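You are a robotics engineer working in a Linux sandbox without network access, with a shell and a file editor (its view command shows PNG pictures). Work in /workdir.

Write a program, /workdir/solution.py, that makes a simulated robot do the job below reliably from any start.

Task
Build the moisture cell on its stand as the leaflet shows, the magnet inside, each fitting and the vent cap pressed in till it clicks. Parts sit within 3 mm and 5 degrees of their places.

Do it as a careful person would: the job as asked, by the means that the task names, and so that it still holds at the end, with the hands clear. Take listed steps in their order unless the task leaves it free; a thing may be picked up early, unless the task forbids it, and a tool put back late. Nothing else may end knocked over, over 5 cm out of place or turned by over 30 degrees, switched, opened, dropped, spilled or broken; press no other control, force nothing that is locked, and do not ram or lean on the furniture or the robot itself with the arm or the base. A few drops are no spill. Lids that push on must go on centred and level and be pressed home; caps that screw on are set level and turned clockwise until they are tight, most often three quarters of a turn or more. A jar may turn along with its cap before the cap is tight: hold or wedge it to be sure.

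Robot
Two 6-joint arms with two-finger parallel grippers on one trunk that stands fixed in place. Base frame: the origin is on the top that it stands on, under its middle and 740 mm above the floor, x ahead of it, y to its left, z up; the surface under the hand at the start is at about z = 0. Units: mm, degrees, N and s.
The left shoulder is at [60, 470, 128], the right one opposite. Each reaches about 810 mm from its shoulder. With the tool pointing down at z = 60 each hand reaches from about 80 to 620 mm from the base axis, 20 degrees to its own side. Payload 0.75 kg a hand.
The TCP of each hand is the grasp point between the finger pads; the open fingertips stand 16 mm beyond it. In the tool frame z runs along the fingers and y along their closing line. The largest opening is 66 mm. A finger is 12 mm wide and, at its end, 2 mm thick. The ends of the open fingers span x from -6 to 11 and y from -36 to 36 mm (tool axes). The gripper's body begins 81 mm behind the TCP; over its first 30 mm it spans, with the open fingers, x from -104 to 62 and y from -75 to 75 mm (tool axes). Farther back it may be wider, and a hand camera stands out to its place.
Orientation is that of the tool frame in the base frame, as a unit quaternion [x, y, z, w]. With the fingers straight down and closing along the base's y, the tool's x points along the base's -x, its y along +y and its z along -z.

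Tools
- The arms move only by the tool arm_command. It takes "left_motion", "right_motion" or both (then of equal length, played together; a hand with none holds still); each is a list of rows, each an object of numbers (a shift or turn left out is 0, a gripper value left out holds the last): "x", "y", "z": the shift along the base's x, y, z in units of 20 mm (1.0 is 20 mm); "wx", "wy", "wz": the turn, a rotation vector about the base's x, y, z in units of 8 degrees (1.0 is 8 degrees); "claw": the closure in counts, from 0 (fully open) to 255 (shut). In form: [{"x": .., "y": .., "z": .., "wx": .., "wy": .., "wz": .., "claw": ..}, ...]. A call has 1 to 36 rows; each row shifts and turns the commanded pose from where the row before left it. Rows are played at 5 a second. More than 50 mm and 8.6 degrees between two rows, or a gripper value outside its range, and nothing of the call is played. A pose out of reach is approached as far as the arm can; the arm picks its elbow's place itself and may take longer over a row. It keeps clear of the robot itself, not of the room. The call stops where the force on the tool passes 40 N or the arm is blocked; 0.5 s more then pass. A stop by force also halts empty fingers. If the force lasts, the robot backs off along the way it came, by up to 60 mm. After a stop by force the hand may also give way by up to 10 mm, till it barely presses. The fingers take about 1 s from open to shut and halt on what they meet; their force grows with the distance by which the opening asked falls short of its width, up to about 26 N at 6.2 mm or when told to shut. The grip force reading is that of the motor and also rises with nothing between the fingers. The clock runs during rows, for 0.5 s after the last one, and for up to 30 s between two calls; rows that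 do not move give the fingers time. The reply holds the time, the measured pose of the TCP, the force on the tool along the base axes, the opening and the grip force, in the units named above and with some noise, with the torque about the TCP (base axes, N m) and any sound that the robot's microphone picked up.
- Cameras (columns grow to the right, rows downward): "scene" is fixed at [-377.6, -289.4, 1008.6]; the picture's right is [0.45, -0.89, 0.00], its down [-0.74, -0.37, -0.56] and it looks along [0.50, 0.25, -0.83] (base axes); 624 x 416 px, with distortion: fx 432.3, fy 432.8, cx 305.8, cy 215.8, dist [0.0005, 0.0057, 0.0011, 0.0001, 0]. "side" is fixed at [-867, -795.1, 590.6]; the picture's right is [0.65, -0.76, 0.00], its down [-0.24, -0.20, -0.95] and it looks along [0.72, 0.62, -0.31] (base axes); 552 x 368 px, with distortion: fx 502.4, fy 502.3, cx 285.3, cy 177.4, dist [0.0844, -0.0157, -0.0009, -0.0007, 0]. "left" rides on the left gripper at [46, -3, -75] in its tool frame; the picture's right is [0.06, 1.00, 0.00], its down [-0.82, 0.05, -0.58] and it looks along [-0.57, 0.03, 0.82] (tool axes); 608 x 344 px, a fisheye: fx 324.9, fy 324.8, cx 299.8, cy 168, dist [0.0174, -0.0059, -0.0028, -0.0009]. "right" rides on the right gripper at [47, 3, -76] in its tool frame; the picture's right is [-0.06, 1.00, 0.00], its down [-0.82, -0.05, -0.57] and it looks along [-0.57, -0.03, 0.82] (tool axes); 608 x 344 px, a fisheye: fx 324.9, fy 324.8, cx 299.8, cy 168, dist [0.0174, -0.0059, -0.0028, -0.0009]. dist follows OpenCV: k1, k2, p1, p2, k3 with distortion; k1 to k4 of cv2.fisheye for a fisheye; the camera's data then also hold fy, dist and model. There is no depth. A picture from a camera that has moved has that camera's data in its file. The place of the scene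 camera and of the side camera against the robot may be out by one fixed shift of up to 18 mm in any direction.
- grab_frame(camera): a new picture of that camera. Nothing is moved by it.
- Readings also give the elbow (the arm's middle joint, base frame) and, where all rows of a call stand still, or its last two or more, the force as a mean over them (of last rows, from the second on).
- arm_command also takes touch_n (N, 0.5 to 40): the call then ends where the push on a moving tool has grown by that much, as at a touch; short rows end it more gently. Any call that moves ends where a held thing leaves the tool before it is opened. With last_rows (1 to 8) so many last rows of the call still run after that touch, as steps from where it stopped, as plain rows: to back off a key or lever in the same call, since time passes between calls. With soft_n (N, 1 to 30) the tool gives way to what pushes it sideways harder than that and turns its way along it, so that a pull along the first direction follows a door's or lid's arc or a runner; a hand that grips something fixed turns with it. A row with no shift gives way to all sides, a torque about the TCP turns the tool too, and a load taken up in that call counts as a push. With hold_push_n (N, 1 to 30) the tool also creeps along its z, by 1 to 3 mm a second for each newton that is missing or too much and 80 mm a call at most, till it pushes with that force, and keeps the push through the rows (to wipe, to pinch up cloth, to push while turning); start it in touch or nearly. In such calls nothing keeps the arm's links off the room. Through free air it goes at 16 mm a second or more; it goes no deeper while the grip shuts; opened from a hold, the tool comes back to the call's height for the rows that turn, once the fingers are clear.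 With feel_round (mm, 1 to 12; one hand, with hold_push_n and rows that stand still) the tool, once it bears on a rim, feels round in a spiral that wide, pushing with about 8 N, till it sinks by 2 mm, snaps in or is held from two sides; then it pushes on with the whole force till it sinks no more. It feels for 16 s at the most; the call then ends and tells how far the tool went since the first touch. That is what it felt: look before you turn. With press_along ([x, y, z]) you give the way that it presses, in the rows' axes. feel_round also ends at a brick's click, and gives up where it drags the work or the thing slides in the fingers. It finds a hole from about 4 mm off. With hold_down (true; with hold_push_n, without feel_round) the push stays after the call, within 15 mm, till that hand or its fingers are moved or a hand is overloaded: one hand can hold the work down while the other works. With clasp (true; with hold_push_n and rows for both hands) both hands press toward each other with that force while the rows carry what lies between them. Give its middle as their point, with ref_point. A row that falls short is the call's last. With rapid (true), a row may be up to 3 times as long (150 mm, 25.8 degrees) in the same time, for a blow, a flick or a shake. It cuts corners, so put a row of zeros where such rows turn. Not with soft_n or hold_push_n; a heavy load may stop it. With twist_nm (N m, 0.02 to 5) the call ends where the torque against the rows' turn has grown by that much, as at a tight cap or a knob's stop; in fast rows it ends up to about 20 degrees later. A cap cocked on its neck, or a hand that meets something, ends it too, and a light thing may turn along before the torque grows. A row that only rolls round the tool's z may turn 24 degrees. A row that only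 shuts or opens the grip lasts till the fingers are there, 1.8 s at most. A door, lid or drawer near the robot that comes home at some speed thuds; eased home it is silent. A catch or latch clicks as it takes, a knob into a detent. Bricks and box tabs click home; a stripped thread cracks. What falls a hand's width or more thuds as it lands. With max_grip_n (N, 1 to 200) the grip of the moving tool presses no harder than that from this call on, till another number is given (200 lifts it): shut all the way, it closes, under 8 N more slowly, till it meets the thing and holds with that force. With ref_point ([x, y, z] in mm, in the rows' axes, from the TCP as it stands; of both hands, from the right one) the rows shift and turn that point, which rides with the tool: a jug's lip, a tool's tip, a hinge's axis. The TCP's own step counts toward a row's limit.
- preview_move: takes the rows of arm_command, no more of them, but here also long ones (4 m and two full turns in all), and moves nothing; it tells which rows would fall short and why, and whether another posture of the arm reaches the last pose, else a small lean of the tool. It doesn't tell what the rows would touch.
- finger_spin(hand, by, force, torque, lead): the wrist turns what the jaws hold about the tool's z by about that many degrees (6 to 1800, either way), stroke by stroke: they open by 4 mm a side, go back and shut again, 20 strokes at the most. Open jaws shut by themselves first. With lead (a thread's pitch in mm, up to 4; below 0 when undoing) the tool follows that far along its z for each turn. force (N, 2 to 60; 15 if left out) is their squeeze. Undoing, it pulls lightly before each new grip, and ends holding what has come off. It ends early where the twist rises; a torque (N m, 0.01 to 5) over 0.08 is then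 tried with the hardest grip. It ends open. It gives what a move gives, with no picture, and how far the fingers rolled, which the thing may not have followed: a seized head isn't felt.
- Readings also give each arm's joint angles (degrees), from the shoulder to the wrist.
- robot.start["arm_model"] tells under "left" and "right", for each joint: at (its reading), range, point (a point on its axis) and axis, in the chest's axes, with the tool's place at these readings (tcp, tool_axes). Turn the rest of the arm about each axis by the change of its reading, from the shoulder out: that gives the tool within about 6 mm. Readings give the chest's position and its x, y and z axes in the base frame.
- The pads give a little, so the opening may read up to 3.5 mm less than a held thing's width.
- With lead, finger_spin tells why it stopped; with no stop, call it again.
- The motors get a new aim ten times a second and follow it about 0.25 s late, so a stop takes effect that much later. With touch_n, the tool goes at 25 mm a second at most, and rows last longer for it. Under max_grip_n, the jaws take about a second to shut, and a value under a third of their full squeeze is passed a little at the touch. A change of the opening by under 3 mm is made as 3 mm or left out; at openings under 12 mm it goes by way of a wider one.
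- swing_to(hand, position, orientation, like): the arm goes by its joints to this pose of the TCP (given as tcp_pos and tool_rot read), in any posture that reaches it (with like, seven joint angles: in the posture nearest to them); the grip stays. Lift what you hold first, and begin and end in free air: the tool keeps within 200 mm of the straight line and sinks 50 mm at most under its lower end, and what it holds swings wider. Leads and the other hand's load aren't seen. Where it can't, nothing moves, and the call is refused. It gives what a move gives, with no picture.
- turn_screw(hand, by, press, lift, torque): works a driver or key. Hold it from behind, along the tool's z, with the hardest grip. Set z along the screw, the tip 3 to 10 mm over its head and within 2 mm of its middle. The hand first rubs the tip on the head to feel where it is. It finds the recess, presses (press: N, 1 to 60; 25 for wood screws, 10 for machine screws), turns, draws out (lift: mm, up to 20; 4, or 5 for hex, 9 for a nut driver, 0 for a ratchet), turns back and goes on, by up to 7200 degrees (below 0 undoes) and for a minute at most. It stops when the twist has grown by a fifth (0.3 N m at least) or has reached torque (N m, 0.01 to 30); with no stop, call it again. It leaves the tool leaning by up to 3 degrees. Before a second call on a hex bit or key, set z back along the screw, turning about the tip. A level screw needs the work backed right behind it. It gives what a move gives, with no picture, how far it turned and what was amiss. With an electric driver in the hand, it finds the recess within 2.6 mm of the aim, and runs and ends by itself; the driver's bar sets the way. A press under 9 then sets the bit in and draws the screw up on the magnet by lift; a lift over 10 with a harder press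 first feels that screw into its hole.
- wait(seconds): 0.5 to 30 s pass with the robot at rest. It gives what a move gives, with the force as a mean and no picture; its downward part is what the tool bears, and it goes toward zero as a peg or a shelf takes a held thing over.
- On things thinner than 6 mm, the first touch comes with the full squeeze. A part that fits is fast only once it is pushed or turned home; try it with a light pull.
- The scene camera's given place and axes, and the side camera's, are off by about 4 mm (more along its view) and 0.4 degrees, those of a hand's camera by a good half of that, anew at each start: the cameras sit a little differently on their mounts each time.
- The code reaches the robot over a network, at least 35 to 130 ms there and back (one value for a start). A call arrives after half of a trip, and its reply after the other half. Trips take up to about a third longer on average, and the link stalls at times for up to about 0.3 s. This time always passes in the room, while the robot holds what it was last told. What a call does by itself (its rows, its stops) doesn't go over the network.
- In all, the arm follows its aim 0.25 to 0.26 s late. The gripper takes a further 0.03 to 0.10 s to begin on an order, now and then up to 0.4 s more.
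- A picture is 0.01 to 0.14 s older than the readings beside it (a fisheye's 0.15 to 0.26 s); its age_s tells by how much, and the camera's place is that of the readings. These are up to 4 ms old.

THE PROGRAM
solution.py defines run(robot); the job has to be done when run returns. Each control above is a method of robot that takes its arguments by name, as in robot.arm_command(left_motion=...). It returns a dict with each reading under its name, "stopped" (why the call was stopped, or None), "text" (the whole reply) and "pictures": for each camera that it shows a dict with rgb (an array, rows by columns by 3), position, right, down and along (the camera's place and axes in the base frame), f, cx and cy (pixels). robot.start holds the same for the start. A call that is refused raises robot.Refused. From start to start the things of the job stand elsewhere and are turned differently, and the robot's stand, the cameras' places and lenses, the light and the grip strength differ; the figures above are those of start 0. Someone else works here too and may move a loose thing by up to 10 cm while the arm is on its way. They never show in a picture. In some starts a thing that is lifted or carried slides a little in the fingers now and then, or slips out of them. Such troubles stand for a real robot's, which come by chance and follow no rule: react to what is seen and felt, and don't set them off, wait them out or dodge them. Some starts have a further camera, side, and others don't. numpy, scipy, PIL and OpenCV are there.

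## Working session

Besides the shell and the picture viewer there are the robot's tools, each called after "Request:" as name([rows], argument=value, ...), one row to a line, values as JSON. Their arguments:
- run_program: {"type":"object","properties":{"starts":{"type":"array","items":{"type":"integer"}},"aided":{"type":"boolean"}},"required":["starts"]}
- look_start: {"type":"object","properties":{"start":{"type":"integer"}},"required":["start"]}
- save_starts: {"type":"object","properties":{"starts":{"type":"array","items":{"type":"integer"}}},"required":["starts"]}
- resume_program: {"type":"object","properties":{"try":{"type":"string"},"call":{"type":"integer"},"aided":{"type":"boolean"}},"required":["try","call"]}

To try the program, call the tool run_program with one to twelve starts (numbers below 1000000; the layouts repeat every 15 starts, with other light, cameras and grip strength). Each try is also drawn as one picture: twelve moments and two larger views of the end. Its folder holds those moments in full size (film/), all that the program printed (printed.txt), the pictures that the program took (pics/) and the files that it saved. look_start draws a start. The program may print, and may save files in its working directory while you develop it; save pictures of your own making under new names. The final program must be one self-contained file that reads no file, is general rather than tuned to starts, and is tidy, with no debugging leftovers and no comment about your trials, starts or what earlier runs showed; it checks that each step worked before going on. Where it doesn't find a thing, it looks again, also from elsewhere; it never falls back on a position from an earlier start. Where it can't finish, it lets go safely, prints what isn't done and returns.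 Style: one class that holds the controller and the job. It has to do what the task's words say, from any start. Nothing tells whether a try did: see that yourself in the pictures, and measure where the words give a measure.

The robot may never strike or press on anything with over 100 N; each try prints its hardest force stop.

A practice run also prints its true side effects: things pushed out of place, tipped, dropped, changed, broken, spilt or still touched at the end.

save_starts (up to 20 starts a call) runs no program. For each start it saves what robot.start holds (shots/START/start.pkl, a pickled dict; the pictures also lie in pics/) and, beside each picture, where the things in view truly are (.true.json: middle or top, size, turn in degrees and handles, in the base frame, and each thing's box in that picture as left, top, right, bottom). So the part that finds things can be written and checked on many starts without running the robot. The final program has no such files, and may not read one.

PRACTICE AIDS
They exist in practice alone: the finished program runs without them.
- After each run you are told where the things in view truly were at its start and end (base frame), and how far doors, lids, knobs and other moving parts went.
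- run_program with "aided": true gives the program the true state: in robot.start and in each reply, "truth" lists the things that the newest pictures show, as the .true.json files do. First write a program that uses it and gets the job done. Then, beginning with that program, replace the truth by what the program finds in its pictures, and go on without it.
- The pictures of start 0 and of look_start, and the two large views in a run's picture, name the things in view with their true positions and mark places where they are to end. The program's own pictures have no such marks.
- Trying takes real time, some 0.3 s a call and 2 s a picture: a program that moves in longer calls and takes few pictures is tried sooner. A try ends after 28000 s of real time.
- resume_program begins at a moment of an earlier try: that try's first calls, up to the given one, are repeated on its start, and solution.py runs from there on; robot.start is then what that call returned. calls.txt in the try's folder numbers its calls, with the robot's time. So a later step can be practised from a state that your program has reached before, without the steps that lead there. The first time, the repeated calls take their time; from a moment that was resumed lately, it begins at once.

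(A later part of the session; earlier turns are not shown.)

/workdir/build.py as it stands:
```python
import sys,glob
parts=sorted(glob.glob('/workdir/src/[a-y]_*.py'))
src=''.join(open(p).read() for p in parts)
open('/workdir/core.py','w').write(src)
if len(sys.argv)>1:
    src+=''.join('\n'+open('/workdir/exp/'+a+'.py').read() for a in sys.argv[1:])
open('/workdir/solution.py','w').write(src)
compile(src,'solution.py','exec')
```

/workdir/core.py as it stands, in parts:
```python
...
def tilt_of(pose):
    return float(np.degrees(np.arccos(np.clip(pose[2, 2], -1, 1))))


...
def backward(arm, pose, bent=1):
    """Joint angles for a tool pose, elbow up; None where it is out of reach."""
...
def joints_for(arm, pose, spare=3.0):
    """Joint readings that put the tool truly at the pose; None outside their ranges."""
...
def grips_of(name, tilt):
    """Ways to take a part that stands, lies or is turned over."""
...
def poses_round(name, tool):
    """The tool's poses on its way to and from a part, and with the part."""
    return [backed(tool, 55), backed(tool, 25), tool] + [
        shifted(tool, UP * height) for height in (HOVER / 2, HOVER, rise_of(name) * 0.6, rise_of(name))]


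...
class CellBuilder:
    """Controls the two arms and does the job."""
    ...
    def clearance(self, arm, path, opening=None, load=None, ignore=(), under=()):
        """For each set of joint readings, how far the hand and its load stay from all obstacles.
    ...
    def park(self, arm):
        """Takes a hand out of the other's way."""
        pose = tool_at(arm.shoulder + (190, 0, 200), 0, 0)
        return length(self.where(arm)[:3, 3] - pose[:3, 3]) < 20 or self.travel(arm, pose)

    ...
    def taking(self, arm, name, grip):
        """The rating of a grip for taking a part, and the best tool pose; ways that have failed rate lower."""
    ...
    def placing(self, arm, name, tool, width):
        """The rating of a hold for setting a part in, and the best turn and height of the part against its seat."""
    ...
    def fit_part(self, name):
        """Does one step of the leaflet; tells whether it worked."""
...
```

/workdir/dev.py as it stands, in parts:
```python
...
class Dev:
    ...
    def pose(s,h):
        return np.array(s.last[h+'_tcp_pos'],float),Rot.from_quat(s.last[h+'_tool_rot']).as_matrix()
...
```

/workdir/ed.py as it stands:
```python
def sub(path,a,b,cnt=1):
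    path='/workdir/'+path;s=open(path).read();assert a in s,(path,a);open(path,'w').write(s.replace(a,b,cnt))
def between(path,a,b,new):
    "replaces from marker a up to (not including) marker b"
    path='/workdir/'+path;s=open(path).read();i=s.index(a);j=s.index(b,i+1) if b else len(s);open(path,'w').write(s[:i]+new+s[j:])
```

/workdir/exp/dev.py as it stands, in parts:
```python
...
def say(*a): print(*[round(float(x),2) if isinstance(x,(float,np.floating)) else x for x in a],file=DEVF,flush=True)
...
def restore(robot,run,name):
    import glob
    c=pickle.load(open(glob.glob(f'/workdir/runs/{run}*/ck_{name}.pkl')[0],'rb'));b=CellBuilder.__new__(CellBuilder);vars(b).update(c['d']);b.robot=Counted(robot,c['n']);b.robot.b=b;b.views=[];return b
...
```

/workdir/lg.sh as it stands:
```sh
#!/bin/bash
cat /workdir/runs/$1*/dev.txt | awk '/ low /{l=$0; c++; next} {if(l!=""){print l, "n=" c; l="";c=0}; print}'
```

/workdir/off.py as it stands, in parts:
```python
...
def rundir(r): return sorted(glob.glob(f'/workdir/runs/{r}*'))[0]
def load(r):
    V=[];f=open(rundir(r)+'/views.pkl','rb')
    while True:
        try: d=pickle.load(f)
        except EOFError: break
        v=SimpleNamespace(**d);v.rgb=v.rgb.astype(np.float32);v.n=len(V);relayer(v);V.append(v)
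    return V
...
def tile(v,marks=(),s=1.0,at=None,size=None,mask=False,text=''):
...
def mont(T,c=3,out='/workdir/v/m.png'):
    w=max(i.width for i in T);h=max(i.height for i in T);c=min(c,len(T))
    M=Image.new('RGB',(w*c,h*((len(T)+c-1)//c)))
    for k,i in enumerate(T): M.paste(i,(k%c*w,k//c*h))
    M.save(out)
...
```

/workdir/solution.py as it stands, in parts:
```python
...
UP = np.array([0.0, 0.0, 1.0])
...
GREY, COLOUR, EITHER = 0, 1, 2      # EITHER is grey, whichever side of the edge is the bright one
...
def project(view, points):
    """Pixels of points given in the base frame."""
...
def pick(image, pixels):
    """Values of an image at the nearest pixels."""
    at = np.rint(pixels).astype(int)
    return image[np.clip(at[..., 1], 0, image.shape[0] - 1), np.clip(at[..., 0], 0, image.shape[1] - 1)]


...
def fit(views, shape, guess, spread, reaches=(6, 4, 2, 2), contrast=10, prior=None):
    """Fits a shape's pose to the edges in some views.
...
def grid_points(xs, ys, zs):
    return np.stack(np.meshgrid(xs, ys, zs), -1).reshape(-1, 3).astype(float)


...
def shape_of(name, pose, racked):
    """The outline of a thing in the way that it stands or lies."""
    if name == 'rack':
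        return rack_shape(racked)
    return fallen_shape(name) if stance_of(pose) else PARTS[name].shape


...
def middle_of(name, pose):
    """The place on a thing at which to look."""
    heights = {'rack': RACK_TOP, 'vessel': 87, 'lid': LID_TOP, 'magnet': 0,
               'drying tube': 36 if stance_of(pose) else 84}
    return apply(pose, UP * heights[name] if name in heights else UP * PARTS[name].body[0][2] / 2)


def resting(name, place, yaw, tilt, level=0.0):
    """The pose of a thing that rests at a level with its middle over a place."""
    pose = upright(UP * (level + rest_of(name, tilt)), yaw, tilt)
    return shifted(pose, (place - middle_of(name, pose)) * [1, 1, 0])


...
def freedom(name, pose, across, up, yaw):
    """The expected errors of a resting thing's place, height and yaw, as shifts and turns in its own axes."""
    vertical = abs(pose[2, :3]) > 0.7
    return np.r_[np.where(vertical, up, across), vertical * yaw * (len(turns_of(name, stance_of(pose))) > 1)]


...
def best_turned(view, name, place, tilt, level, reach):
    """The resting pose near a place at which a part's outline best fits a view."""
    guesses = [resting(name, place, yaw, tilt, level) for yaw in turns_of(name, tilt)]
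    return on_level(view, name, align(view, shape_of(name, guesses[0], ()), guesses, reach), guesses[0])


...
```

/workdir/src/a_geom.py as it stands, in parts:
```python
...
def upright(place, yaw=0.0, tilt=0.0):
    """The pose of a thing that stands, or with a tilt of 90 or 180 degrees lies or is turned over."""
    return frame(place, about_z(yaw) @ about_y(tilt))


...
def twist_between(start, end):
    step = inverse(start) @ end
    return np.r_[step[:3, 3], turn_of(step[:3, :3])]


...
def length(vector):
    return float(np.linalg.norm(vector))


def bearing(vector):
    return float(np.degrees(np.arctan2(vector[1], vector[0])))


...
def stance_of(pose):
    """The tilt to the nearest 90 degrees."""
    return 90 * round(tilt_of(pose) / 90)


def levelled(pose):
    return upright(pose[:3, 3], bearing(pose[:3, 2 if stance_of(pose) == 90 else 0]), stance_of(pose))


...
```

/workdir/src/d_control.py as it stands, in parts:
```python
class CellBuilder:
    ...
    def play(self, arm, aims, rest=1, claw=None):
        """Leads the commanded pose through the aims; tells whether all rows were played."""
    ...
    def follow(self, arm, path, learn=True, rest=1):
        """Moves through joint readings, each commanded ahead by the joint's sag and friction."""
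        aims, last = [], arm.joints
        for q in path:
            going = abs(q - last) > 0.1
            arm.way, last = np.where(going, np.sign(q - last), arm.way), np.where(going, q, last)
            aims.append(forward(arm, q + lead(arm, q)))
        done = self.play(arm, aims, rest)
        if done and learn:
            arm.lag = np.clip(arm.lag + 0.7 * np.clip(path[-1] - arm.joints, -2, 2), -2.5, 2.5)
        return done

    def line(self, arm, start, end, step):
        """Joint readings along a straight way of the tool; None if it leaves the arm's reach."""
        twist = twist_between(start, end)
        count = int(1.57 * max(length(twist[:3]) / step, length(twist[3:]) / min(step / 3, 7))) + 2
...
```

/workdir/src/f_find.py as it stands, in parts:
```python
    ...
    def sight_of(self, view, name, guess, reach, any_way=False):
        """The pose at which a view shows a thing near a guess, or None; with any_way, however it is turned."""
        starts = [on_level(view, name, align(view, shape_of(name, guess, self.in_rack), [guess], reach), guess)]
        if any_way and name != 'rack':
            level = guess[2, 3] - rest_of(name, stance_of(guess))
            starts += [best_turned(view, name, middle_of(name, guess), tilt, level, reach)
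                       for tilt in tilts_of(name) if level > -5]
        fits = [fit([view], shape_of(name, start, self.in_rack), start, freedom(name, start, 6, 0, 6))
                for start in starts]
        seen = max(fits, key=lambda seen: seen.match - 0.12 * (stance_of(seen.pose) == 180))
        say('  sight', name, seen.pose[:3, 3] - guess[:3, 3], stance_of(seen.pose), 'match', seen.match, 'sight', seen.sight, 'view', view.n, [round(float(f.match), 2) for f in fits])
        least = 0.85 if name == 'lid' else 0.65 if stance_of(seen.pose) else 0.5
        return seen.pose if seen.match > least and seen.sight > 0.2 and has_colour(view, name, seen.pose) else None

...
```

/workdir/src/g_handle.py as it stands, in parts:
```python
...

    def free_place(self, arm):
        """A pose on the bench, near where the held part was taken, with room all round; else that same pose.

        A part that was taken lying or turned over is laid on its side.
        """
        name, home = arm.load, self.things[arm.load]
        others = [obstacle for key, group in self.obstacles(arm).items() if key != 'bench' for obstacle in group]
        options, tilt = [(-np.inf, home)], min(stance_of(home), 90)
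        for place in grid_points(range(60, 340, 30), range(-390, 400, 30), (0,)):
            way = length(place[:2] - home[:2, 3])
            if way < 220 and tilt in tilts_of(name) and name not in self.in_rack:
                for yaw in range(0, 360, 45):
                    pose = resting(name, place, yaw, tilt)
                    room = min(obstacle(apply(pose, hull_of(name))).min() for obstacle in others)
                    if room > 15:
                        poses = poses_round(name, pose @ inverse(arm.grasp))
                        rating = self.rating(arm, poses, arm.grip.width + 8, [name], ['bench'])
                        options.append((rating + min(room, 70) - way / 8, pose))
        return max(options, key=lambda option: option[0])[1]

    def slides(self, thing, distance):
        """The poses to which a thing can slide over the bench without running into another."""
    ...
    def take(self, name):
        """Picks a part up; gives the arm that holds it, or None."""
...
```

```bash
cd /workdir; cat off.py; cat > /tmp/hole.py <<'E'
import glob,re,sys
from off import *
for run in sorted(glob.glob('runs/02[469]*')):
    txt=open(run+'/dev.txt').read()
    ms=re.findall(r'sight vent cap .*?match ([\d.]+) .*?view (\d+)',txt)
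    if not ms: continue
    V=load(run[5:])
    out=[]
    for m,n in ms:
        v=V[int(n)]
        if float(m)<0.55 or 'vent cap' not in v.things: continue
        g=v.things['vent cap'];g=resting('vent cap',g[:3,3],0,0)
        res=[]
        for tilt in (0,180):
            p=best_turned(v,'vent cap',middle_of('vent cap',g),tilt,0,30)
            f=fit([v],shape_of('vent cap',p,()),p,freedom('vent cap',p,6,0,6))
            top=f.pose[:3,3]+UP*(15 if tilt==0 else 8)
            val=pick(v.layers[GREY],project(v,top+grid_points(np.arange(-3,3.1,.5),np.arange(-3,3.1,.5),(0,))))
            res.append(f'{f.match:.2f}/{val.min()/np.median(val):.2f}')
        out.append(' '.join(res))
    print(run[5:],' | '.join(out))
E
cp solution.py /tmp/sol_keep.py; python3 build.py; PYTHONPATH=.:$PYTHONPATH python3 /tmp/hole.py
```

```text
from core import *
from scipy.optimize import least_squares
import pickle,glob,json
from PIL import Image,ImageDraw
np.set_printoptions(precision=1,suppress=True,linewidth=200,floatmode='fixed',sign=' ')
def rundir(r): return sorted(glob.glob(f'/workdir/runs/{r}*'))[0]
def load(r):
    V=[];f=open(rundir(r)+'/views.pkl','rb')
    while True:
        try: d=pickle.load(f)
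        except EOFError: break
        v=SimpleNamespace(**d);v.rgb=v.rgb.astype(np.float32);v.n=len(V);relayer(v);V.append(v)
    return V
def relayer(v):
    v.layers=make_view(dict(right=(1,0,0),down=(0,1,0),along=(0,0,1),position=(0,0,0),f=1,cx=0,cy=0,rgb=v.rgb)).layers
def state(r): return pickle.load(open(rundir(r)+'/state.pkl','rb'))
def tile(v,marks=(),s=1.0,at=None,size=None,mask=False,text=''):
    im=v.rgb.copy()
    if mask: im[v.free==0]*=(1,.6,.6)
    im=cv2.resize(im.clip(0,255).astype(np.uint8),None,fx=s,fy=s,interpolation=cv2.INTER_CUBIC)
    for shape,pose in marks:
        for q in (drawn(v,shape,pose)[1] if callable(shape) else project(v,apply(pose,shape))): cv2.circle(im,tuple(np.rint((q+.5)*s-.5).astype(int).tolist()),1 if s>=2 else 0,(255,0,255),-1)
    if at is not None: im=cv2.getRectSubPix(im,(int(size*s),)*2,tuple(map(float,project(v,at)*s)))
    if v.fisheye: im=im[::-1,::-1]
    im=Image.fromarray(np.ascontiguousarray(im));ImageDraw.Draw(im).text((2,2),f'{v.n} {v.tag} {text}',fill=(255,128,0));return im
def mont(T,c=3,out='/workdir/v/m.png'):
    w=max(i.width for i in T);h=max(i.height for i in T);c=min(c,len(T))
    M=Image.new('RGB',(w*c,h*((len(T)+c-1)//c)))
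    for k,i in enumerate(T): M.paste(i,(k%c*w,k//c*h))
    M.save(out)
def truth(s):
    seen={}
    for f in sorted(glob.glob(f'/workdir/shots/{s%15}/pics/*.true.json')):
        for t in json.load(open(f))['things']: seen[t['name']]=t
    return seen

def shapefit(groups,make,p0,sp,reaches=(6,4,3,2,2),contrast=10):
    """groups: list of (views,pose,spread); make(p)->shape. Fits p and the poses."""
    p0=np.array(p0,float);n=len(p0);x=np.r_[p0,np.zeros(6*len(groups))]
    S=np.r_[sp,np.ravel([np.maximum(g[2],1e-3) for g in groups])];x0=x.copy()
    for reach in reaches:
        obs=[]
        for k,(vs,P,_) in enumerate(groups):
            pose=nudged(P,x[n+6*k:n+6*k+6])
            for v in vs:
                rows,pix,nor=drawn(v,make(x[:n]),pose);t=trace(v,make(x[:n]),pose,reach,contrast)
                idx=[np.argmin(np.linalg.norm(rows[:,:3]-q,axis=1)) for q in t.points]
                obs.append((k,v,np.array(idx,int),t))
        def res(x,per=False):
            o=[]
            for k,v,idx,t in obs:
                pose=nudged(groups[k][1],x[n+6*k:n+6*k+6]);rows=make(x[:n])(apply(inverse(pose),v.pose[:3,3]))
                o.append(((project(v,apply(pose,rows[idx,:3]))-t.pixels)*t.normals).sum(1)/.5)
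            return o if per else np.concatenate(o+[(x-x0)/S])
        x=least_squares(res,x,loss='cauchy',f_scale=reach/2,max_nfev=8).x
    r=res(x,True)
    print('match',[f'{v.n}:{(abs(a)<1.6).sum()}/{t.visible}' for a,(k,v,i,t) in zip(r,obs)])
    return x[:n],[nudged(g[1],x[n+6*k:n+6*k+6]) for k,g in enumerate(groups)]
if __name__=='__main__':
    import sys,argparse
    p=argparse.ArgumentParser();p.add_argument('run');p.add_argument('idx',nargs='*',type=int);p.add_argument('-c',type=int,default=3);p.add_argument('-s',type=float,default=.85);p.add_argument('-t');p.add_argument('-m',action='store_true')
    a=p.parse_args();V=load(a.run)
    V=[V[i] for i in a.idx] if a.idx else [v for v in V if not a.t or any(t in v.tag for t in a.t.split(','))]
    mont([tile(v,s=a.s,mask=a.m) for v in V],a.c)
024_start16 1.00/0.51 1.00/0.51 | 0.97/0.52 0.86/0.52 | 0.93/0.45 0.64/0.76
024_start18 1.00/0.66 0.91/0.66 | 1.00/0.64 0.82/0.64 | 0.90/0.50 0.59/0.91
024_start20 1.00/0.76 0.82/0.76 | 1.00/0.82 1.00/0.82 | 0.95/0.52 0.56/0.87
024_start23 1.00/0.71 1.00/0.70 | 1.00/0.63 1.00/0.63 | 0.00/0.92 0.00/0.87 | 0.00/0.83 0.00/0.79 | 0.95/0.36 0.64/0.73
024_start24 0.97/0.53 0.82/0.53 | 1.00/0.51 0.91/0.54 | 0.88/0.48 0.53/0.88
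024_start26 0.72/1.00 0.64/1.00 | 1.00/0.91 0.95/0.91 | 0.88/0.54 0.44/0.87
024_start28 1.00/0.70 1.00/0.71 | 1.00/0.70 1.00/0.70 | 0.90/0.71 0.38/0.77 | 0.12/0.98 0.00/0.91 | 0.12/0.97 0.09/0.87 | 0.57/0.85 1.00/0.99 | 0.80/0.99 1.00/0.99 | 0.80/0.99 1.00/0.99 | 0.55/0.96 1.00/0.99
026_start31 1.00/0.73 0.86/0.72 | 1.00/0.78 1.00/0.79 | 0.90/0.72 0.64/0.93
026_start32 1.00/0.57 0.73/0.56 | 1.00/0.65 1.00/0.65 | 0.95/0.45 0.64/0.99
026_start33 1.00/0.71 0.73/0.71 | 1.00/0.63 0.64/0.63 | 0.90/0.43 0.59/0.96
026_start35 1.00/0.57 0.91/0.57 | 1.00/0.70 1.00/0.69 | 0.90/0.43 0.44/0.84
026_start36 0.95/0.92 1.00/0.92 | 1.00/0.79 0.91/0.79 | 0.00/0.95 0.00/0.96 | 0.00/0.93 0.00/0.85 | 0.95/0.68 0.64/0.94
026_start40 1.00/0.64 1.00/0.64 | 1.00/0.70 1.00/0.70 | 0.95/0.53 0.82/0.82
026_start41 1.00/0.75 1.00/0.75 | 1.00/0.75 1.00/0.75 | 0.93/0.47 0.41/0.91
026_start42 1.00/0.56 1.00/0.56 | 1.00/0.70 1.00/0.75 | 0.88/0.53 0.56/0.89
026_start43 0.97/0.65 1.00/0.66 | 1.00/0.62 1.00/0.62 | 0.88/0.52 0.38/0.66
029_start31 0.25/0.99 0.23/0.99 | 0.00/0.91 0.00/0.93 | 0.62/0.74 0.76/0.98 | 0.65/0.99 0.77/0.99 | 0.70/0.76 1.00/0.99 | 0.68/0.84 0.77/0.95 | 0.65/0.99 0.86/0.99 | 0.75/0.79 1.00/0.99 | 0.70/0.95 1.00/0.96 | 0.72/0.99 0.91/0.99 | 0.78/0.80 1.00/0.99 | 0.65/0.94 1.00/0.96 | 0.68/0.99 0.82/0.99 | 0.70/0.73 1.00/1.00 | 0.68/0.94 1.00/0.96 | 0.70/0.99 0.86/0.99 | 0.80/0.87 1.00/0.98 | 0.68/0.94 1.00/0.95 | 0.62/0.99 0.73/0.99 | 0.72/0.77 0.95/0.99 | 0.78/0.96 0.95/0.96 | 0.70/0.99 0.91/0.99 | 0.78/0.80 1.00/0.99 | 0.72/0.96 0.95/0.96
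```

```bash
cd /workdir; ./lg.sh 029 | sed -n '/checkpoint drying tube/,$p' | cut -c1-240 | tail -n +91 | grep -v holder | head -50; grep -c SHORT runs/029*/dev.txt; grep -n "out of reach" runs/029*/texts.txt | head -5 | cut -c1-600
```

```text
  confirm vent cap [  64.6 -117.4   15.5] 180 180 0.91 over 0.51
plan vent cap right 19.62 [106.7   5.8 137.1 -66.4  30.3 -66.4] lean 36.0 24
  sight vent cap [-1.0  0.2  0.0] 180 match 1.0 sight 1.0 view 70 [1.0]
   SHORT 903 right hand out of reach, approached as far as the arm can: row 8 (row 8: the arm would meet the robot's body; short by 1.0 mm and 3.0 degrees)
   rebase 903 right [-21.0 -17.7  14.9] q2 98.33
  TAKE FAILED
   SHORT 904 right hand out of reach, approached as far as the arm can: row 4 (row 4: the arm would meet the robot's body; short by 10.0 mm and 1.0 degrees)
   rebase 904 right [-19.9 -16.6  15.6] q2 98.09
   SHORT 905 right hand out of reach, approached as far as the arm can: row 2 (row 2: the arm would meet the robot's body; short by 7.0 mm and 1.0 degrees)
   rebase 905 right [-40.5 -40.9 -16.2] q2 98.05
  sight vent cap [ 1.1  0.1 -0.0] 180 match 0.86 sight 1.0 view 71 [0.86, 0.68, 0.5, 0.86]
  sight vent cap [ 0.2  0.4 -0.0] 180 match 1.0 sight 1.0 view 72 [1.0]
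  confirm vent cap [  64.8 -116.9   15.6] 180 180 0.95 over 0.61
plan vent cap right 19.84 [106.7   5.9 137.0 -66.4  30.3 -66.5] lean 36.0 24
  sight vent cap [-1.5 -1.0  0.0] 180 match 1.0 sight 1.0 view 73 [1.0]
   SHORT 916 right hand out of reach, approached as far as the arm can: row 8 (row 8: the arm would meet the robot's body; short by 1.0 mm and 3.0 degrees)
   rebase 916 right [-18.2 -15.3   9.9] q2 98.33
  TAKE FAILED
   SHORT 917 right hand out of reach, approached as far as the arm can: row 4 (row 4: the arm would meet the robot's body; short by 8.0 mm and 1.0 degrees)
   rebase 917 right [-20.2 -11.9  18.4] q2 97.29
   SHORT 918 right hand out of reach, approached as far as the arm can: row 2 (row 2: the arm would meet the robot's body; short by 7.0 mm and 1.0 degrees)
   rebase 918 right [-40.7 -36.1 -13.4] q2 97.24
  sight vent cap [ 1.4  0.9 -0.0] 180 match 0.73 sight 1.0 view 74 [0.73, 0.57, 0.38, 0.73]
  sight vent cap [-0.2 -0.4 -0.0] 180 match 0.95 sight 1.0 view 75 [0.95]
  confirm vent cap [  64.7 -117.1   15.4] -180 180 0.84 over 0.38
plan vent cap right 19.72 [106.7   5.9 137.1 -66.5  30.2 -66.4] lean 36.0 24
  sight vent cap [-1.0  0.1  0.0] 180 match 0.95 sight 1.0 view 76 [0.95]
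   SHORT 928 right hand out of reach, approached as far as the arm can: row 8 (row 8: the arm would meet the robot's body; short by 1.0 mm and 3.0 degrees)
   rebase 928 right [-18.3 -14.8  10.0] q2 98.06
  TAKE FAILED
   SHORT 929 right hand out of reach, approached as far as the arm can: row 4 (row 4: the arm would meet the robot's body; short by 8.0 mm and 1.0 degrees)
   rebase 929 right [-19.8 -12.1  20.2] q2 97.05
   SHORT 930 right hand out of reach, approached as far as the arm can: row 2 (row 2: the arm would meet the robot's body; short by 7.0 mm and 1.0 degrees)
   rebase 930 right [-40.2 -36.4 -11.6] q2 97.01
  sight vent cap [ 0.8 -0.2 -0.0] 180 match 0.86 sight 1.0 view 77 [0.86, 0.7, 0.59, 0.86]
  sight vent cap [ 0.2  0.1 -0.0] 180 match 1.0 sight 1.0 view 78 [1.0]
  confirm vent cap [  64.5 -116.9   14.6] -180 180 0.98 over -0.45
plan vent cap right 19.64 [106.7   6.0 137.1 -66.7  30.2 -66.3] lean 36.0 24
  sight vent cap [-0.9 -0.1  0.0] 180 match 0.95 sight 1.0 view 79 [0.95]
   SHORT 940 right hand out of reach, approached as far as the arm can: row 8 (row 8: the arm would meet the robot's body; short by 1.0 mm and 3.0 degrees)
   rebase 940 right [-17.1 -14.4   9.8] q2 97.7
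  TAKE FAILED
   SHORT 941 right hand out of reach, approached as far as the arm can: row 4 (row 4: the arm would meet the robot's body; short by 8.0 mm and 1.0 degrees)
   rebase 941 right [-20.6 -12.6  21.2] q2 97.19
   SHORT 942 right hand out of reach, approached as far as the arm can: row 2 (row 2: the arm would meet the robot's body; short by 6.0 mm and 1.0 degrees)
   rebase 942 right [-41.7 -35.8 -11.8] q2 96.76
RESULT vent cap False
== checkpoint vent cap 943 t 1776.8 real 949.98
   SHORT 944 right hand out of reach, approached as far as the arm can: row 2 (row 2: the arm would meet the robot's body; short by 4.0 mm and 0.0 degrees)
   rebase 944 right [-198.6  355.1 -256.7] q2 97.68
13
11507:right hand out of reach, approached as far as the arm can: row 8 (row 8: the arm would meet the robot's body; short by 1.0 mm and 3.0 degrees)
11530:right hand out of reach, approached as far as the arm can: row 4 (row 4: the arm would meet the robot's body; short by 10.0 mm and 1.0 degrees)
11553:right hand out of reach, approached as far as the arm can: row 2 (row 2: the arm would meet the robot's body; short by 7.0 mm and 1.0 degrees)
11746:right hand out of reach, approached as far as the arm can: row 8 (row 8: the arm would meet the robot's body; short by 1.0 mm and 3.0 degrees)
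11769:right hand out of reach, approached as far as the arm can: row 4 (row 4: the arm would meet the robot's body; short by 8.0 mm and 1.0 degrees)
```

```bash
cd /workdir; cat > /tmp/e.py <<'E'
from ed import *
sub('src/a_geom.py',"""    return upright(pose[:3, 3], bearing(pose[:3, 2 if stance_of(pose) == 90 else 0]), stance_of(pose))""",
"""    tilt = stance_of(pose)
    return upright(pose[:3, 3], bearing(pose[:3, 2]) if tilt == 90 else bearing(pose[:3, 1]) - 90, tilt)""")
sub('src/f_find.py',"seen.match - 0.12 * (stance_of(seen.pose) == 180))","seen.match + 0.2 * (seen.match > 0.86 and not stance_of(seen.pose)))")
sub('src/d_control.py','''        """Moves through joint readings, each commanded ahead by the joint's sag and friction."""
        aims, last = [], arm.joints
''','''        """Moves through joint readings, each commanded ahead by the joint's sag and friction.

        Where the robot will not go on, the arm comes back by the same way.
        """
        start, aims, last = arm.aim, [], arm.joints
''')
sub('src/d_control.py','''-2.5, 2.5)
        return done
''','''-2.5, 2.5)
        if not done and 'out of reach' in self.reply['text']:
            reached = np.argmin([length(twist_between(aim, arm.read)) for aim in aims])
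            self.play(arm, aims[:reached][::-1] + [start])
        return done
''')
E
PYTHONPATH=.:$PYTHONPATH python3 /tmp/e.py; python3 build.py; cat m_plan.py; nproc; time (for s in 0 1 2 3 4 5 6 7 8 9 10 11 12 13 14; do python3 m_plan.py $s > /tmp/plan_$s.txt 2>&1 & if (( $(jobs -r | wc -l) >= 4 )); then wait -n; fi; done; wait); for s in 0 1 2 3 4 5 6 7 8 9 10 11 12 13 14; do cut -c1-200 /tmp/plan_$s.txt; done | head -170
```

```text
from fake import *
from off import truth
import time,core
core.say=lambda *a:None
HOLD={5:(61,-126,91),11:(66,-225,91),13:(71,-188,101)}
def setup(s):
    b=CellBuilder(Fake(s));tr=truth(s);c=lambda n:np.array(tr[n]['centre'])*[1,1,0]
    b.things['stand']=upright((155,{4:-100}.get(s,100 if s in(5,7,8,9,10,12,14) else 0),0))
    b.put('rack',upright(c('fitting holder'),tr['fitting holder']['yaw']))
    b.put('holder',upright((*HOLD[s][:2],0),HOLD[s][2]) if s in HOLD else upright(c('small parts holder'),tr['small parts holder']['yaw']+180))
    y=tr['leaflet']['yaw']+90;b.put('leaflet',upright(c('leaflet')-96*about_z(y)[:,0],y))
    b.put('vessel',upright(c('titration vessel')))
    y=tr['cell lid']['yaw']+90;b.put('lid',upright(c('cell lid')-17.5*about_z(y)[:,0],y))
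    b.put('magnet',upright(tr['stirring magnet']['centre'],tr['stirring magnet']['yaw']))
    b.put('vent cap',upright(c('vent cap')+UP*8.5))
    return b
if __name__=='__main__':
  for s in map(int,sys.argv[1:]):
    b=setup(s);o=[];t=time.time()
    for n in PARTS:
        p=b.plan(n)
        o.append(f"{n[:4]}:"+('NONE' if p is None else f"{p.arm.side[0]} {p.rating:.0f} l{np.degrees(np.arcsin(-p.grip.tool[2,0])):.0f}"+(f" w{p.grip.width} c{p.grip.cost:.0f} h{b.placing(p.arm,n,p.grip.tool,p.grip.width)[1][2,3]:.0f}" if n=='magnet' else '')))
        if p and b.placing(p.arm,n,p.grip.tool,p.grip.width)[0]<=REGRIP:
            a=p.arm;a.load,a.grip,a.grasp=n,p.grip,inverse(p.grip.tool);t1=time.time();P=b.free_place(a);a.load=None;b.things[n]=P;p=b.plan(n)
            o.append(f"REGRIP {P[:2,3]} {bearing(P[:3,0]):.0f} {time.time()-t1:.0f}s -> {p.rating:.0f}")
        b.things[n]=b.seat_of(n)
        if n=='magnet': del b.things[n]
        if n in b.in_rack: b.in_rack.remove(n)
    print(s,' | '.join(o),'%.0fs'%(time.time()-t),flush=True)
2
0 vess:l 60 l0 | magn:r 36 l0 w8 c0 h7 | lid:l 59 l0 | sept:r 51 l0 | dosi:r 49 l15 | drai:r 48 l15 | plat:r 54 l15 | dryi:r 61 l15 | vent:r 53 l15 47s
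1 vess:l 61 l0 | magn:r 37 l0 w8 c0 h7 | lid:l 59 l0 | sept:r 51 l0 | dosi:r 50 l15 | drai:r 48 l15 | plat:r 54 l15 | dryi:r 61 l15 | vent:r 53 l15 44s
2 vess:l 60 l0 | magn:r 17 l0 w8 c0 h7 | lid:l 60 l0 | sept:r 52 l0 | dosi:r 48 l15 | drai:r 48 l15 | plat:r 54 l15 | dryi:r 61 l15 | vent:r 54 l15 75s
3 vess:l 60 l0 | magn:r 29 l0 w8 c0 h7 | lid:l 59 l0 | sept:r 51 l0 | dosi:r 46 l15 | drai:r 48 l15 | plat:r 54 l15 | dryi:r 61 l15 | vent:r 53 l15 44s
4 vess:r 61 l0 | magn:r 26 l12 w8 c7 h14 | lid:l 53 l26 | sept:r 51 l0 | dosi:r 47 l15 | drai:r 48 l15 | plat:r 55 l15 | dryi:r 61 l15 | vent:r 45 l28 65s
5 vess:l 61 l0 | magn:r 19 l-12 w8 c2 h14 | lid:l 61 l0 | sept:l 46 l15 | dosi:r 44 l38 | drai:r 44 l28 | plat:l 53 l28 | dryi:r 59 l28 | vent:r 51 l28 44s
6 vess:l 61 l0 | magn:NONE | lid:l 60 l0 | sept:r 52 l0 | dosi:r 49 l15 | drai:r 48 l15 | plat:r 54 l15 | dryi:r 61 l15 | vent:r 55 l15 39s
7 vess:l 61 l0 | magn:r 24 l12 w8 c2 h7 | lid:l 60 l0 | sept:l 49 l15 | dosi:r 44 l38 | drai:r 44 l28 | plat:l 55 l15 | dryi:l 59 l28 | vent:r 51 l28 52s
8 vess:l 61 l0 | magn:l 34 l0 w8 c0 h7 | lid:l 51 l0 | sept:r 45 l15 | dosi:r 45 l38 | drai:r 44 l28 | plat:l 51 l38 | dryi:r 59 l28 | vent:l 52 l15 44s
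9 vess:l 61 l0 | magn:l 32 l12 w8 c2 h14 | lid:l 60 l0 | sept:r 46 l15 | dosi:r 43 l38 | drai:r 44 l28 | plat:l 51 l38 | dryi:r 59 l28 | vent:r 51 l28 44s
10 vess:l 61 l0 | magn:r 19 l24 w8 c5 h14 | lid:l 26 l26 | sept:l 50 l15 | dosi:r 44 l38 | drai:r 44 l28 | plat:l 55 l15 | dryi:r 59 l28 | vent:l 55 l15 48s
11 vess:l 61 l0 | magn:r 24 l0 w8 c0 h7 | lid:l 55 l0 | sept:r 51 l0 | dosi:r 49 l15 | drai:r 48 l15 | plat:r 54 l15 | dryi:r 61 l15 | vent:r 38 l28 49s
12 vess:l 61 l0 | magn:r 24 l12 w8 c2 h7 | lid:l 61 l0 | sept:r 46 l15 | dosi:r 43 l38 | drai:r 44 l28 | plat:l 51 l38 | dryi:r 59 l28 | vent:r 51 l28 43s
13 vess:l 60 l0 | magn:r 9 l12 w30 c9 h0 | REGRIP [ 150.0 -150.0] -90 14s -> 35 | lid:l 60 l0 | sept:r 51 l0 | dosi:r 49 l15 | drai:r 48 l15 | plat:r 54 l15 | dryi:r 61 l15 | vent:r 25 l48 55s
14 vess:l 61 l0 | magn:r 23 l12 w8 c2 h7 | lid:l 61 l0 | sept:l 50 l15 | dosi:r 44 l38 | drai:r 44 l28 | plat:l 55 l15 | dryi:r 59 l28 | vent:l 44 l48 39s
real	3m20.698s
user	6m29.628s
sys	0m0.879s
```

```bash
cd /workdir; cat > exp/recap.py <<'E'
def run(robot):
    b=restore(robot,'029','drying tube')
    say('RESULT',b.fit_part('vent cap'))
    for arm in b.arms.values(): b.park(arm)
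E
python3 build.py dev recap
```

```text
(no output)
```

Request:
resume_program(try="029_start31", call=683, aided=true)

```text
start 31: the program ran to its end; ended at 1452 s after 75 calls; force stops 0; side effects: none; picture: runs/030_start31/film.png
truly, at the start (base frame, mm): titration vessel middle [162.0, 133.0, 43.0], turned -59.0 degrees; cell lid middle [39.0, 287.0, 14.0], turned 179.0 degrees; stirring magnet middle [-3.0, -192.0, 4.0], turned 91.0 degrees; septum stopper middle [169.0, -194.0, 96.0], turned 82.0 degrees; dosing tip middle [153.0, -306.0, 78.0], turned 82.0 degrees; drain tip middle [163.0, -231.0, 72.0], turned 82.0 degrees; platinum electrode middle [174.0, -157.0, 85.0], turned 82.0 degrees; drying tube middle [158.0, -269.0, 128.0], turned 82.0 degrees; vent cap middle [246.0, -259.0, 12.0], turned 63.0 degrees; fitting holder middle [163.0, -231.0, 46.0], turned -98.0 degrees; leaflet middle [451.0, 220.0, 133.0], turned -70.0 degrees; small parts holder middle [60.0, -225.0, 11.0], turned -90.0 degrees; bottle cap middle [725.0, 507.0, 227.0], turned -93.0 degrees
truly, at the end (base frame, mm): titration vessel middle [154.0, 0.0, 105.0], turned -66.0 degrees; cell lid middle [172.0, 1.0, 154.0], turned -90.0 degrees; stirring magnet middle [153.0, 9.0, 70.0], turned 115.0 degrees; septum stopper middle [155.0, 1.0, 164.0], turned -106.0 degrees; dosing tip middle [139.0, 17.0, 146.0], turned 175.0 degrees; drain tip middle [139.0, -15.0, 140.0], turned 100.0 degrees; platinum electrode middle [171.0, 17.0, 153.0], turned 144.0 degrees; drying tube middle [171.0, -16.0, 196.0], turned -121.0 degrees; vent cap middle [69.0, -92.0, 12.0], turned 134.0 degrees; fitting holder middle [163.0, -228.0, 46.0],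 turned -98.0 degrees; leaflet middle [451.0, 220.0, 133.0], turned -70.0 degrees
```

```bash
cd /workdir; ./lg.sh 030 | grep -v holder | cut -c1-220; tail -5 runs/030*/printed.txt
```

```text
  sight vent cap [-21.9 -13.2   7.0] 180 match 0.41 sight 1.0 view 0 [0.28, 0.28, 0.35, 0.41]
  candidates vent cap [(0.3, [142.0, 259.0, 12.0], 90), (0.3, [22.0, -97.0, 15.0], 180), (0.2, [175.0, 217.0, 12.0], 90), (0.2, [23.0, -100.0, 8.0], 0)]
  sight vent cap [-13.7 -21.2  -0.0] 90 match 0.0 sight 1.0 view 2 [0.0, 0.0, 0.0, 0.0]
  sight vent cap [ 1.9 -3.2 -0.0] 180 match 0.91 sight 1.0 view 3 [0.91, 0.78, 0.44, 0.91]
  sight vent cap [-1.2 -0.5 -0.0] 180 match 1.0 sight 1.0 view 4 [1.0]
  confirm vent cap [  23.7 -101.0   17.0] 180 180 0.91 over 1.95
plan vent cap right 21.09 [113.4   9.8 130.8 -61.0  35.0 -66.7] lean 36.0 24
  sight vent cap [-1.6 -0.1  0.0] 180 match 1.0 sight 1.0 view 5 [1.0]
       low [ 15.5 -11.2 -20.7] [ 0.0  0.2  2.1] n=6
  grip miss [-1.1  2.0  1.8  0.1 -0.0 -0.3] moved [ 0.0 -0.1  0.0 -0.0 -0.0 -0.0] op 22.0
  placing -inf 0.0
  PUT BACK 22.0 [ 54.7 -95.3  12.0]
      T 713 vent cap true-believed [ 10.5   1.9   0.9] tilt 89 bel 89.83
  cell 6 [ 0.3  0.5 -0.2 -0.0  0.0  0.0] 0.25 0.12
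  load 6 [-1.5 -0.3  0.3 -0.0  0.0 -0.0] 0.52 | [-1.5 -0.3  0.1  0.0 -0.4 -0.0] 0.46 
       low [ 0.2 -0.2 -4.7] [ 0.2 -1.7  2.7] n=11
  sight vent cap [ 3.9  0.1  0.0] 90 match 0.91 sight 1.0 view 7 [0.88, 0.45, 0.91, 0.55]
  sight vent cap [ 0.0 -0.3  0.0] 90 match 0.79 sight 1.0 view 8 [0.79]
  confirm vent cap [ 58.9 -95.7  12.6] -135 90 0.85 over 0.64
no plan or room made vent cap
  sight vent cap [-0.4  0.0  0.0] 90 match 0.91 sight 1.0 view 9 [0.91, 0.47, 0.88, 0.64]
  sight vent cap [ 0.2 -0.2 -0.0] 90 match 0.82 sight 1.0 view 10 [0.82]
  confirm vent cap [ 58.6 -95.8  12.5] -134 90 0.87 over 0.51
no plan or room made vent cap
  sight vent cap [ 0.3  0.1  0.0] 90 match 0.88 sight 1.0 view 11 [0.88, 0.45, 0.88, 0.59]
  sight vent cap [-0.5 -0.1 -0.0] 90 match 0.88 sight 1.0 view 12 [0.88]
  confirm vent cap [ 58.8 -95.9  13.3] -134 90 0.88 over 1.31
no plan or room made vent cap
  sight vent cap [-0.2  0.4 -0.0] 90 match 0.94 sight 1.0 view 13 [0.94, 0.42, 0.88, 0.64]
  sight vent cap [ 0.5 -0.5 -0.0] 90 match 0.85 sight 1.0 view 14 [0.85]
  confirm vent cap [ 58.8 -95.7  12.5] -133 90 0.87 over 0.5
no plan or room made vent cap
  sight vent cap [ 0.1 -0.2  0.0] 90 match 0.88 sight 1.0 view 15 [0.88, 0.45, 0.88, 0.55]
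  sight vent cap [-0.6  0.4  0.0] 90 match 0.85 sight 1.0 view 16 [0.85]
  confirm vent cap [ 58.7 -95.8  13.5] -134 90 0.88 over 1.49
no plan or room made vent cap
  sight vent cap [-0.0 -0.3  0.0] 90 match 0.91 sight 1.0 view 17 [0.88, 0.4, 0.91, 0.64]
  sight vent cap [ 0.3  0.2 -0.0] 90 match 0.85 sight 1.0 view 18 [0.85]
  confirm vent cap [ 58.4 -95.7  12.2] -134 90 0.88 over 0.21
no plan or room made vent cap
  sight vent cap [ 0.3  0.1  0.0] 90 match 0.91 sight 1.0 view 19 [0.88, 0.5, 0.91, 0.64]
  sight vent cap [-0.2 -0.4  0.0] 90 match 0.76 sight 1.0 view 20 [0.76]
  confirm vent cap [ 58.9 -95.9  12.9] -133 90 0.84 over 0.89
no plan or room made vent cap
RESULT False
```

```bash
cd /workdir; cat m_cal4.py | head -30; cat fake.py; cat > /tmp/d.py <<'E'
from off import *
import core
core.say=lambda *a:None
import __main__
c=pickle.load(open(rundir('029')+'/ck_drying tube.pkl','rb'));b=CellBuilder.__new__(CellBuilder);vars(b).update(c['d'])
b.failures=[]
b.things['vent cap']=upright((58.8,-95.8,12.5),-134,90)
print({k:v[:3,3].round() for k,v in b.things.items()})
for arm in b.arms.values():
  for g in grips_of('vent cap',90):
    tool=b.things['vent cap']@g.tool
    ps=poses_round('vent cap',tool);qs=[joints_for(arm,p,6) for p in ps]
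    print(arm.side,round(180-tilt_of(tool)),b.taking(arm,'vent cap',g)[0],b.placing(arm,'vent cap',g.tool,g.width)[0],[q is None for q in qs],backward(arm,tool), None if any(q is None for q in qs) else b.clearance(arm,qs,g.opening,ignore=['vent cap','other arm'],under=['bench']))
E
python3 build.py; PYTHONPATH=.:$PYTHONPATH python3 /tmp/d.py
```

```text
from off import *
import sys,time
def ck(r,name='survey'):
    c=pickle.load(open(rundir(r)+f'/ck_{name}.pkl','rb'));b=CellBuilder.__new__(CellBuilder);vars(b).update(c['d']);return b
def show(b):
    r=b.dev_res[:6*sum(len(a.sightings) for a in b.arms.values())].reshape(-1,6)*np.repeat((.4,.2),3)
    for a in b.arms.values(): print('   ',a.side,a.offsets,a.shift,a.mount)
    print('   stand',b.things['stand'][:2,3],round(bearing(b.things['stand'][:3,0]),2),'rms',10*np.sqrt((r**2).mean(0)));return r
if __name__=='__main__':
  for s in (2,3,5,7,8,9):
    b=ck(f'021_start{s}');print(s)
    t=time.time()
    for k in range(1): b.fit_errors()
    r=show(b);print(time.time()-t)
    if s==9: print(r)
"kinematic stand-in for smoke tests: python3 fake.py START"
import pickle,sys,runpy,os,copy
import numpy as np
from core import *
class Fake:
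    class Refused(Exception): pass
    def __init__(s,n):
        s.start=pickle.load(open(f'/workdir/shots/{n}/start.pkl','rb'));s.r=copy.copy(s.start);s.n=0
        s.a={h:make_arm(h,s.start) for h in('left','right')}
        s.T={h:frame(s.start[h+'_tcp_pos'],Rotation.from_quat(s.start[h+'_tool_rot']).as_matrix()) for h in s.a}
    def arm_command(s,**k):
        s.n+=1
        for h in s.a:
            for r in k.get(h+'_motion',[]):
                g=lambda *n:np.array([r.get(x,0) for x in n])
                s.T[h]=frame(s.T[h][:3,3]+20*g('x','y','z'),turn(8*g('wx','wy','wz'))@s.T[h][:3,:3])
                if 'claw' in r: s.r[h+'_opening']=66*(1-r['claw']/255)
                s.r['time_s']+=.2
            q=backward(s.a[h],s.T[h])*s.a[h].signs
            s.r[h+'_tcp_pos']=s.T[h][:3,3];s.r[h+'_tool_rot']=Rotation.from_matrix(s.T[h][:3,:3]).as_quat();s.r[h+'_joint angles']=np.insert(q,2,0)
        s.r['text']='';return dict(s.r)
    def grab_frame(s,camera):
        p=dict(s.start['pictures'][camera])
        if camera in s.a:
            C=s.T[camera]@CAMERA_IN_TOOL[camera];p.update(position=C[:3,3],right=C[:3,0],down=C[:3,1],along=C[:3,2])
        return {'pictures':{camera:p}}
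if __name__=='__main__':
    os.chdir('/tmp');f=Fake(int(sys.argv[1]));runpy.run_path('/workdir/solution.py')['run'](f);print('calls',f.n)
{'stand': array([148.0,  -1.0,   0.0]), 'leaflet': array([ 354.0,  187.0,    0.0]), 'holder': array([  52.0, -226.0,   -0.0]), 'socket': array([  52.0, -226.0,   -0.0]), 'rack': array([ 156.0, -233.0,    1.0]), 'septum stopper': array([147.0,  -0.0, 161.0]), 'dosing tip': array([ 131.0,   16.0,  161.0]), 'drain tip': array([130.0, -16.0, 161.0]), 'platinum electrode': array([ 163.0,   16.0,  161.0]), 'drying tube': array([163.0, -17.0, 161.0]), 'vessel': array([148.0,  -1.0,  62.0]), 'lid': array([147.0,  -0.0, 142.0]), 'vent cap': array([ 59.0, -96.0,  12.0])}
left 38 -inf 23.624531276192304 [True, True, True, True, True, True, True] None None
left 28 -inf 23.37494193918969 [True, True, True, True, True, True, True] None None
left 15 -inf 23.246997861316693 [True, True, True, True, True, True, True] None None
left 0 -inf 22.139451283322472 [False, False, False, False, False, False, False] [ -90.6   52.1   45.6   -0.0   82.3 -136.6] [ 0.2 -2.6 -4.0 -1.4 -5.2 -3.2 -2.0]
left 32 -inf 23.931025621888338 [True, True, True, True, True, True, True] None None
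left 18 -inf 23.174342786403706 [True, True, True, True, True, True, True] None None
left 0 -inf 22.540553853233444 [True, False, False, False, False, False, False] [-91.0  53.6  42.7  -0.0  83.7  43.0] None
right 38 22.31535473236253 23.572821422681365 [False, False, False, False, False, False, False] [109.5   8.6 132.7 -63.2  38.1 114.9] [ 44.4  33.1  15.4  18.0  22.5  21.1  24.4]
right 28 13.260055323484298 23.38140330375375 [False, False, False, False, False, False, False] [104.2   7.6 128.5 -42.6  36.2  91.5] [ 36.9  25.4   5.3  12.2  17.1  15.8  18.1]
right 15 -inf 23.258867769193284 [False, False, False, False, False, False, False] [ 97.6   9.0 121.9 -18.0  41.1  64.4] [23.7 14.4 -0.5  6.5 11.4 10.8 11.4]
right 0 -inf 22.153315274305648 [False, False, False, False, False, False, False] [  90.9   13.8  113.1    0.0   53.1   44.9] [ 0.2 -2.6 -4.0 -1.4 -5.2 -3.2 -2.0]
right 32 13.803844548196935 23.860953881202857 [False, False, False, False, False, False, False] [107.2   7.9 130.9 -51.8  36.2 -77.3] [ 43.3  31.2   7.9  13.0  19.3  17.4  24.5]
right 18 -inf 23.095084211960444 [False, False, False, False, False, False, False] [  99.9    8.2  124.4  -23.4   39.0 -108.9] [23.3 18.2 -0.3  6.1 13.1 11.1 16.6]
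right 0 -inf 22.509421250281854 [False, False, False, False, False, False, False] [  91.6   13.2  114.1    0.0   52.7 -134.4] [14.9  8.8 -4.0  3.0  8.8  8.0  8.8]
```

```bash
cd /workdir; ./lg.sh 030 | grep holder | cut -c1-220 | head -20; cat > /tmp/d.py <<'E'
from off import *
V=load('030')
for i in (6,7,8,9,10): print(i,V[i].side,{k:v[:3,3].round().tolist() for k,v in V[i].things.items() if k in('holder','vent cap','rack')},V[i].things['vent cap'][:3,:3].round(2).tolist())
mont([tile(V[i],s=.85) for i in (5,6,7,8)],2)
E
PYTHONPATH=.:$PYTHONPATH python3 /tmp/d.py
```

```text
  holder [(array([ 77.3, -41.1]), 39, np.float64(0.11), np.float64(0.96)), (array([ 77.0, -41.5]), -141, np.float64(0.12), np.float64(0.96))]
  holder [(array([92.4, -1.3]), 105, np.float64(0.11), np.float64(0.84)), (array([93.3, -2.5]), -76, np.float64(0.11), np.float64(0.89))]
  holder [(array([119.1, -37.5]), 0, np.float64(0.21), np.float64(0.68)), (array([114.6, -37.5]), 180, np.float64(0.21), np.float64(0.84))]
  holder [(array([ 108.5,   19.2]), 93, np.float64(0.22), np.float64(1.0)), (array([ 108.5,   19.2]), -87, np.float64(0.22), np.float64(1.0))]
  holder [(array([119.5, -37.5]), 0, np.float64(0.24), np.float64(0.66)), (array([114.0, -37.5]), 180, np.float64(0.19), np.float64(0.83))]
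  holder [(array([ 108.0,   20.1]), 94, np.float64(0.22), np.float64(1.0)), (array([ 108.0,   20.1]), -86, np.float64(0.22), np.float64(1.0))]
  holder [(array([119.2, -37.4]), 0, np.float64(0.21), np.float64(0.66)), (array([114.3, -37.4]), 180, np.float64(0.2), np.float64(0.84))]
  holder [(array([ 108.7,   19.7]), 94, np.float64(0.24), np.float64(1.0)), (array([ 108.7,   19.7]), -86, np.float64(0.24), np.float64(1.0))]
  holder [(array([113.0, -37.4]), 0, np.float64(0.16), np.float64(0.72)), (array([113.5, -37.5]), -180, np.float64(0.18), np.float64(0.83))]
  holder [(array([ 109.1,   20.3]), 94, np.float64(0.19), np.float64(1.0)), (array([ 109.1,   20.3]), -86, np.float64(0.19), np.float64(1.0))]
  holder [(array([119.4, -37.3]), 0, np.float64(0.22), np.float64(0.65)), (array([114.5, -37.3]), -180, np.float64(0.17), np.float64(0.82))]
  holder [(array([ 108.8,   19.7]), 94, np.float64(0.16), np.float64(1.0)), (array([ 108.8,   19.7]), -86, np.float64(0.16), np.float64(1.0))]
  holder [(array([119.6, -37.4]), 0, np.float64(0.25), np.float64(0.66)), (array([114.0, -37.4]), -180, np.float64(0.22), np.float64(0.83))]
  holder [(array([ 107.6,   19.9]), 92, np.float64(0.25), np.float64(1.0)), (array([ 107.6,   19.9]), -88, np.float64(0.25), np.float64(1.0))]
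  holder [(array([119.5, -37.6]), 0, np.float64(0.23), np.float64(0.66)), (array([114.4, -37.6]), 180, np.float64(0.19), np.float64(0.82))]
  holder [(array([ 108.7,   20.1]), 95, np.float64(0.21), np.float64(1.0)), (array([ 108.7,   20.1]), -85, np.float64(0.21), np.float64(1.0))]
6 right {'holder': [52.0, -226.0, -0.0], 'rack': [156.0, -233.0, 1.0], 'vent cap': [22.0, -101.0, 16.0]} [[0.64, 0.77, -0.0], [0.77, -0.64, -0.0], [-0.0, -0.0, -1.0]]
7 right {'holder': [52.0, -226.0, -0.0], 'rack': [156.0, -233.0, 1.0], 'vent cap': [55.0, -95.0, 12.0]} [[0.0, -0.71, 0.71], [0.0, 0.71, 0.71], [-1.0, 0.0, 0.0]]
8 right {'holder': [52.0, -226.0, -0.0], 'rack': [156.0, -233.0, 1.0], 'vent cap': [55.0, -95.0, 12.0]} [[0.0, -0.71, 0.71], [0.0, 0.71, 0.71], [-1.0, 0.0, 0.0]]
9 right {'holder': [52.0, -226.0, -0.0], 'rack': [156.0, -233.0, 1.0], 'vent cap': [59.0, -96.0, 12.0]} [[-0.0, -0.7, 0.71], [-0.0, 0.71, 0.7], [-1.0, 0.0, -0.0]]
10 right {'holder': [52.0, -226.0, -0.0], 'rack': [156.0, -233.0, 1.0], 'vent cap': [59.0, -96.0, 12.0]} [[-0.0, -0.7, 0.71], [-0.0, 0.71, 0.7], [-1.0, 0.0, -0.0]]
```

View /workdir/v/m.png

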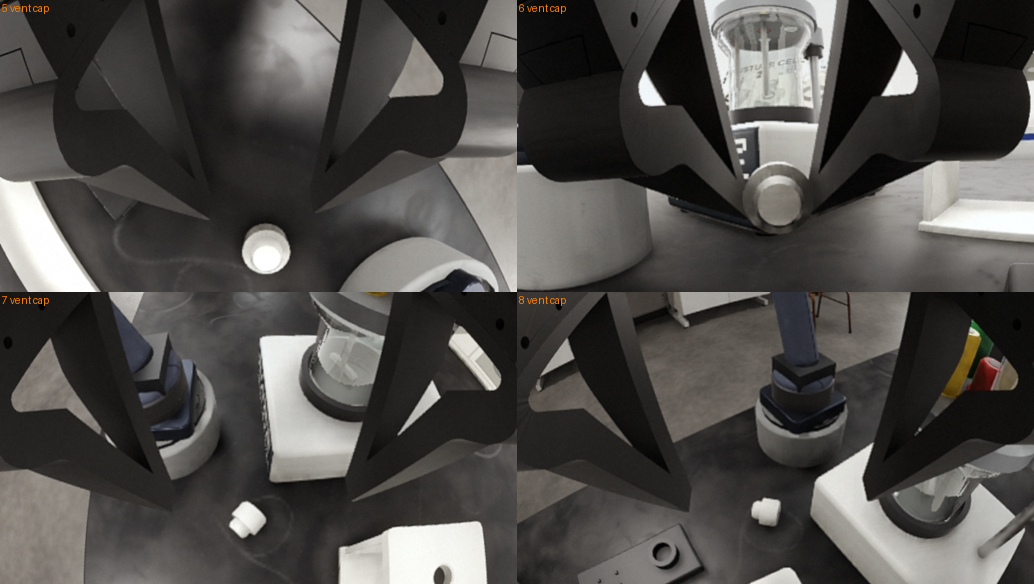

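```bash
cd /workdir; cat > /tmp/e.py <<'E'
from ed import *
sub('src/g_handle.py','''    def free_place(self, arm):''','''    def within_reach(self, name, pose):
        """Whether a part at this pose would be easy to take."""
        home, self.things[name] = self.things[name], pose
        easy = any(self.taking(arm, name, grip)[0] > 5
                   for arm in self.arms.values() for grip in grips_of(name, stance_of(pose)))
        self.things[name] = home
        return easy

    def free_place(self, arm):''')
sub('src/g_handle.py',"options, tilt = [(-np.inf, home)], min(stance_of(home), 90)","options, tilt = [], min(stance_of(home), 90)")
sub('src/g_handle.py','''                        options.append((rating + min(room, 70) - way / 8, pose))
        return max(options, key=lambda option: option[0])[1]
''','''                        options.append((rating + min(room, 70) - way / 8, pose))
        poses = [pose for rating, pose in sorted(options, key=lambda option: -option[0]) if rating > -np.inf]
        return next((pose for pose in poses if self.within_reach(name, pose)), poses[0] if poses else home)
''')
E
PYTHONPATH=.:$PYTHONPATH python3 /tmp/e.py; python3 build.py dev recap
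```

```text
(no output)
```

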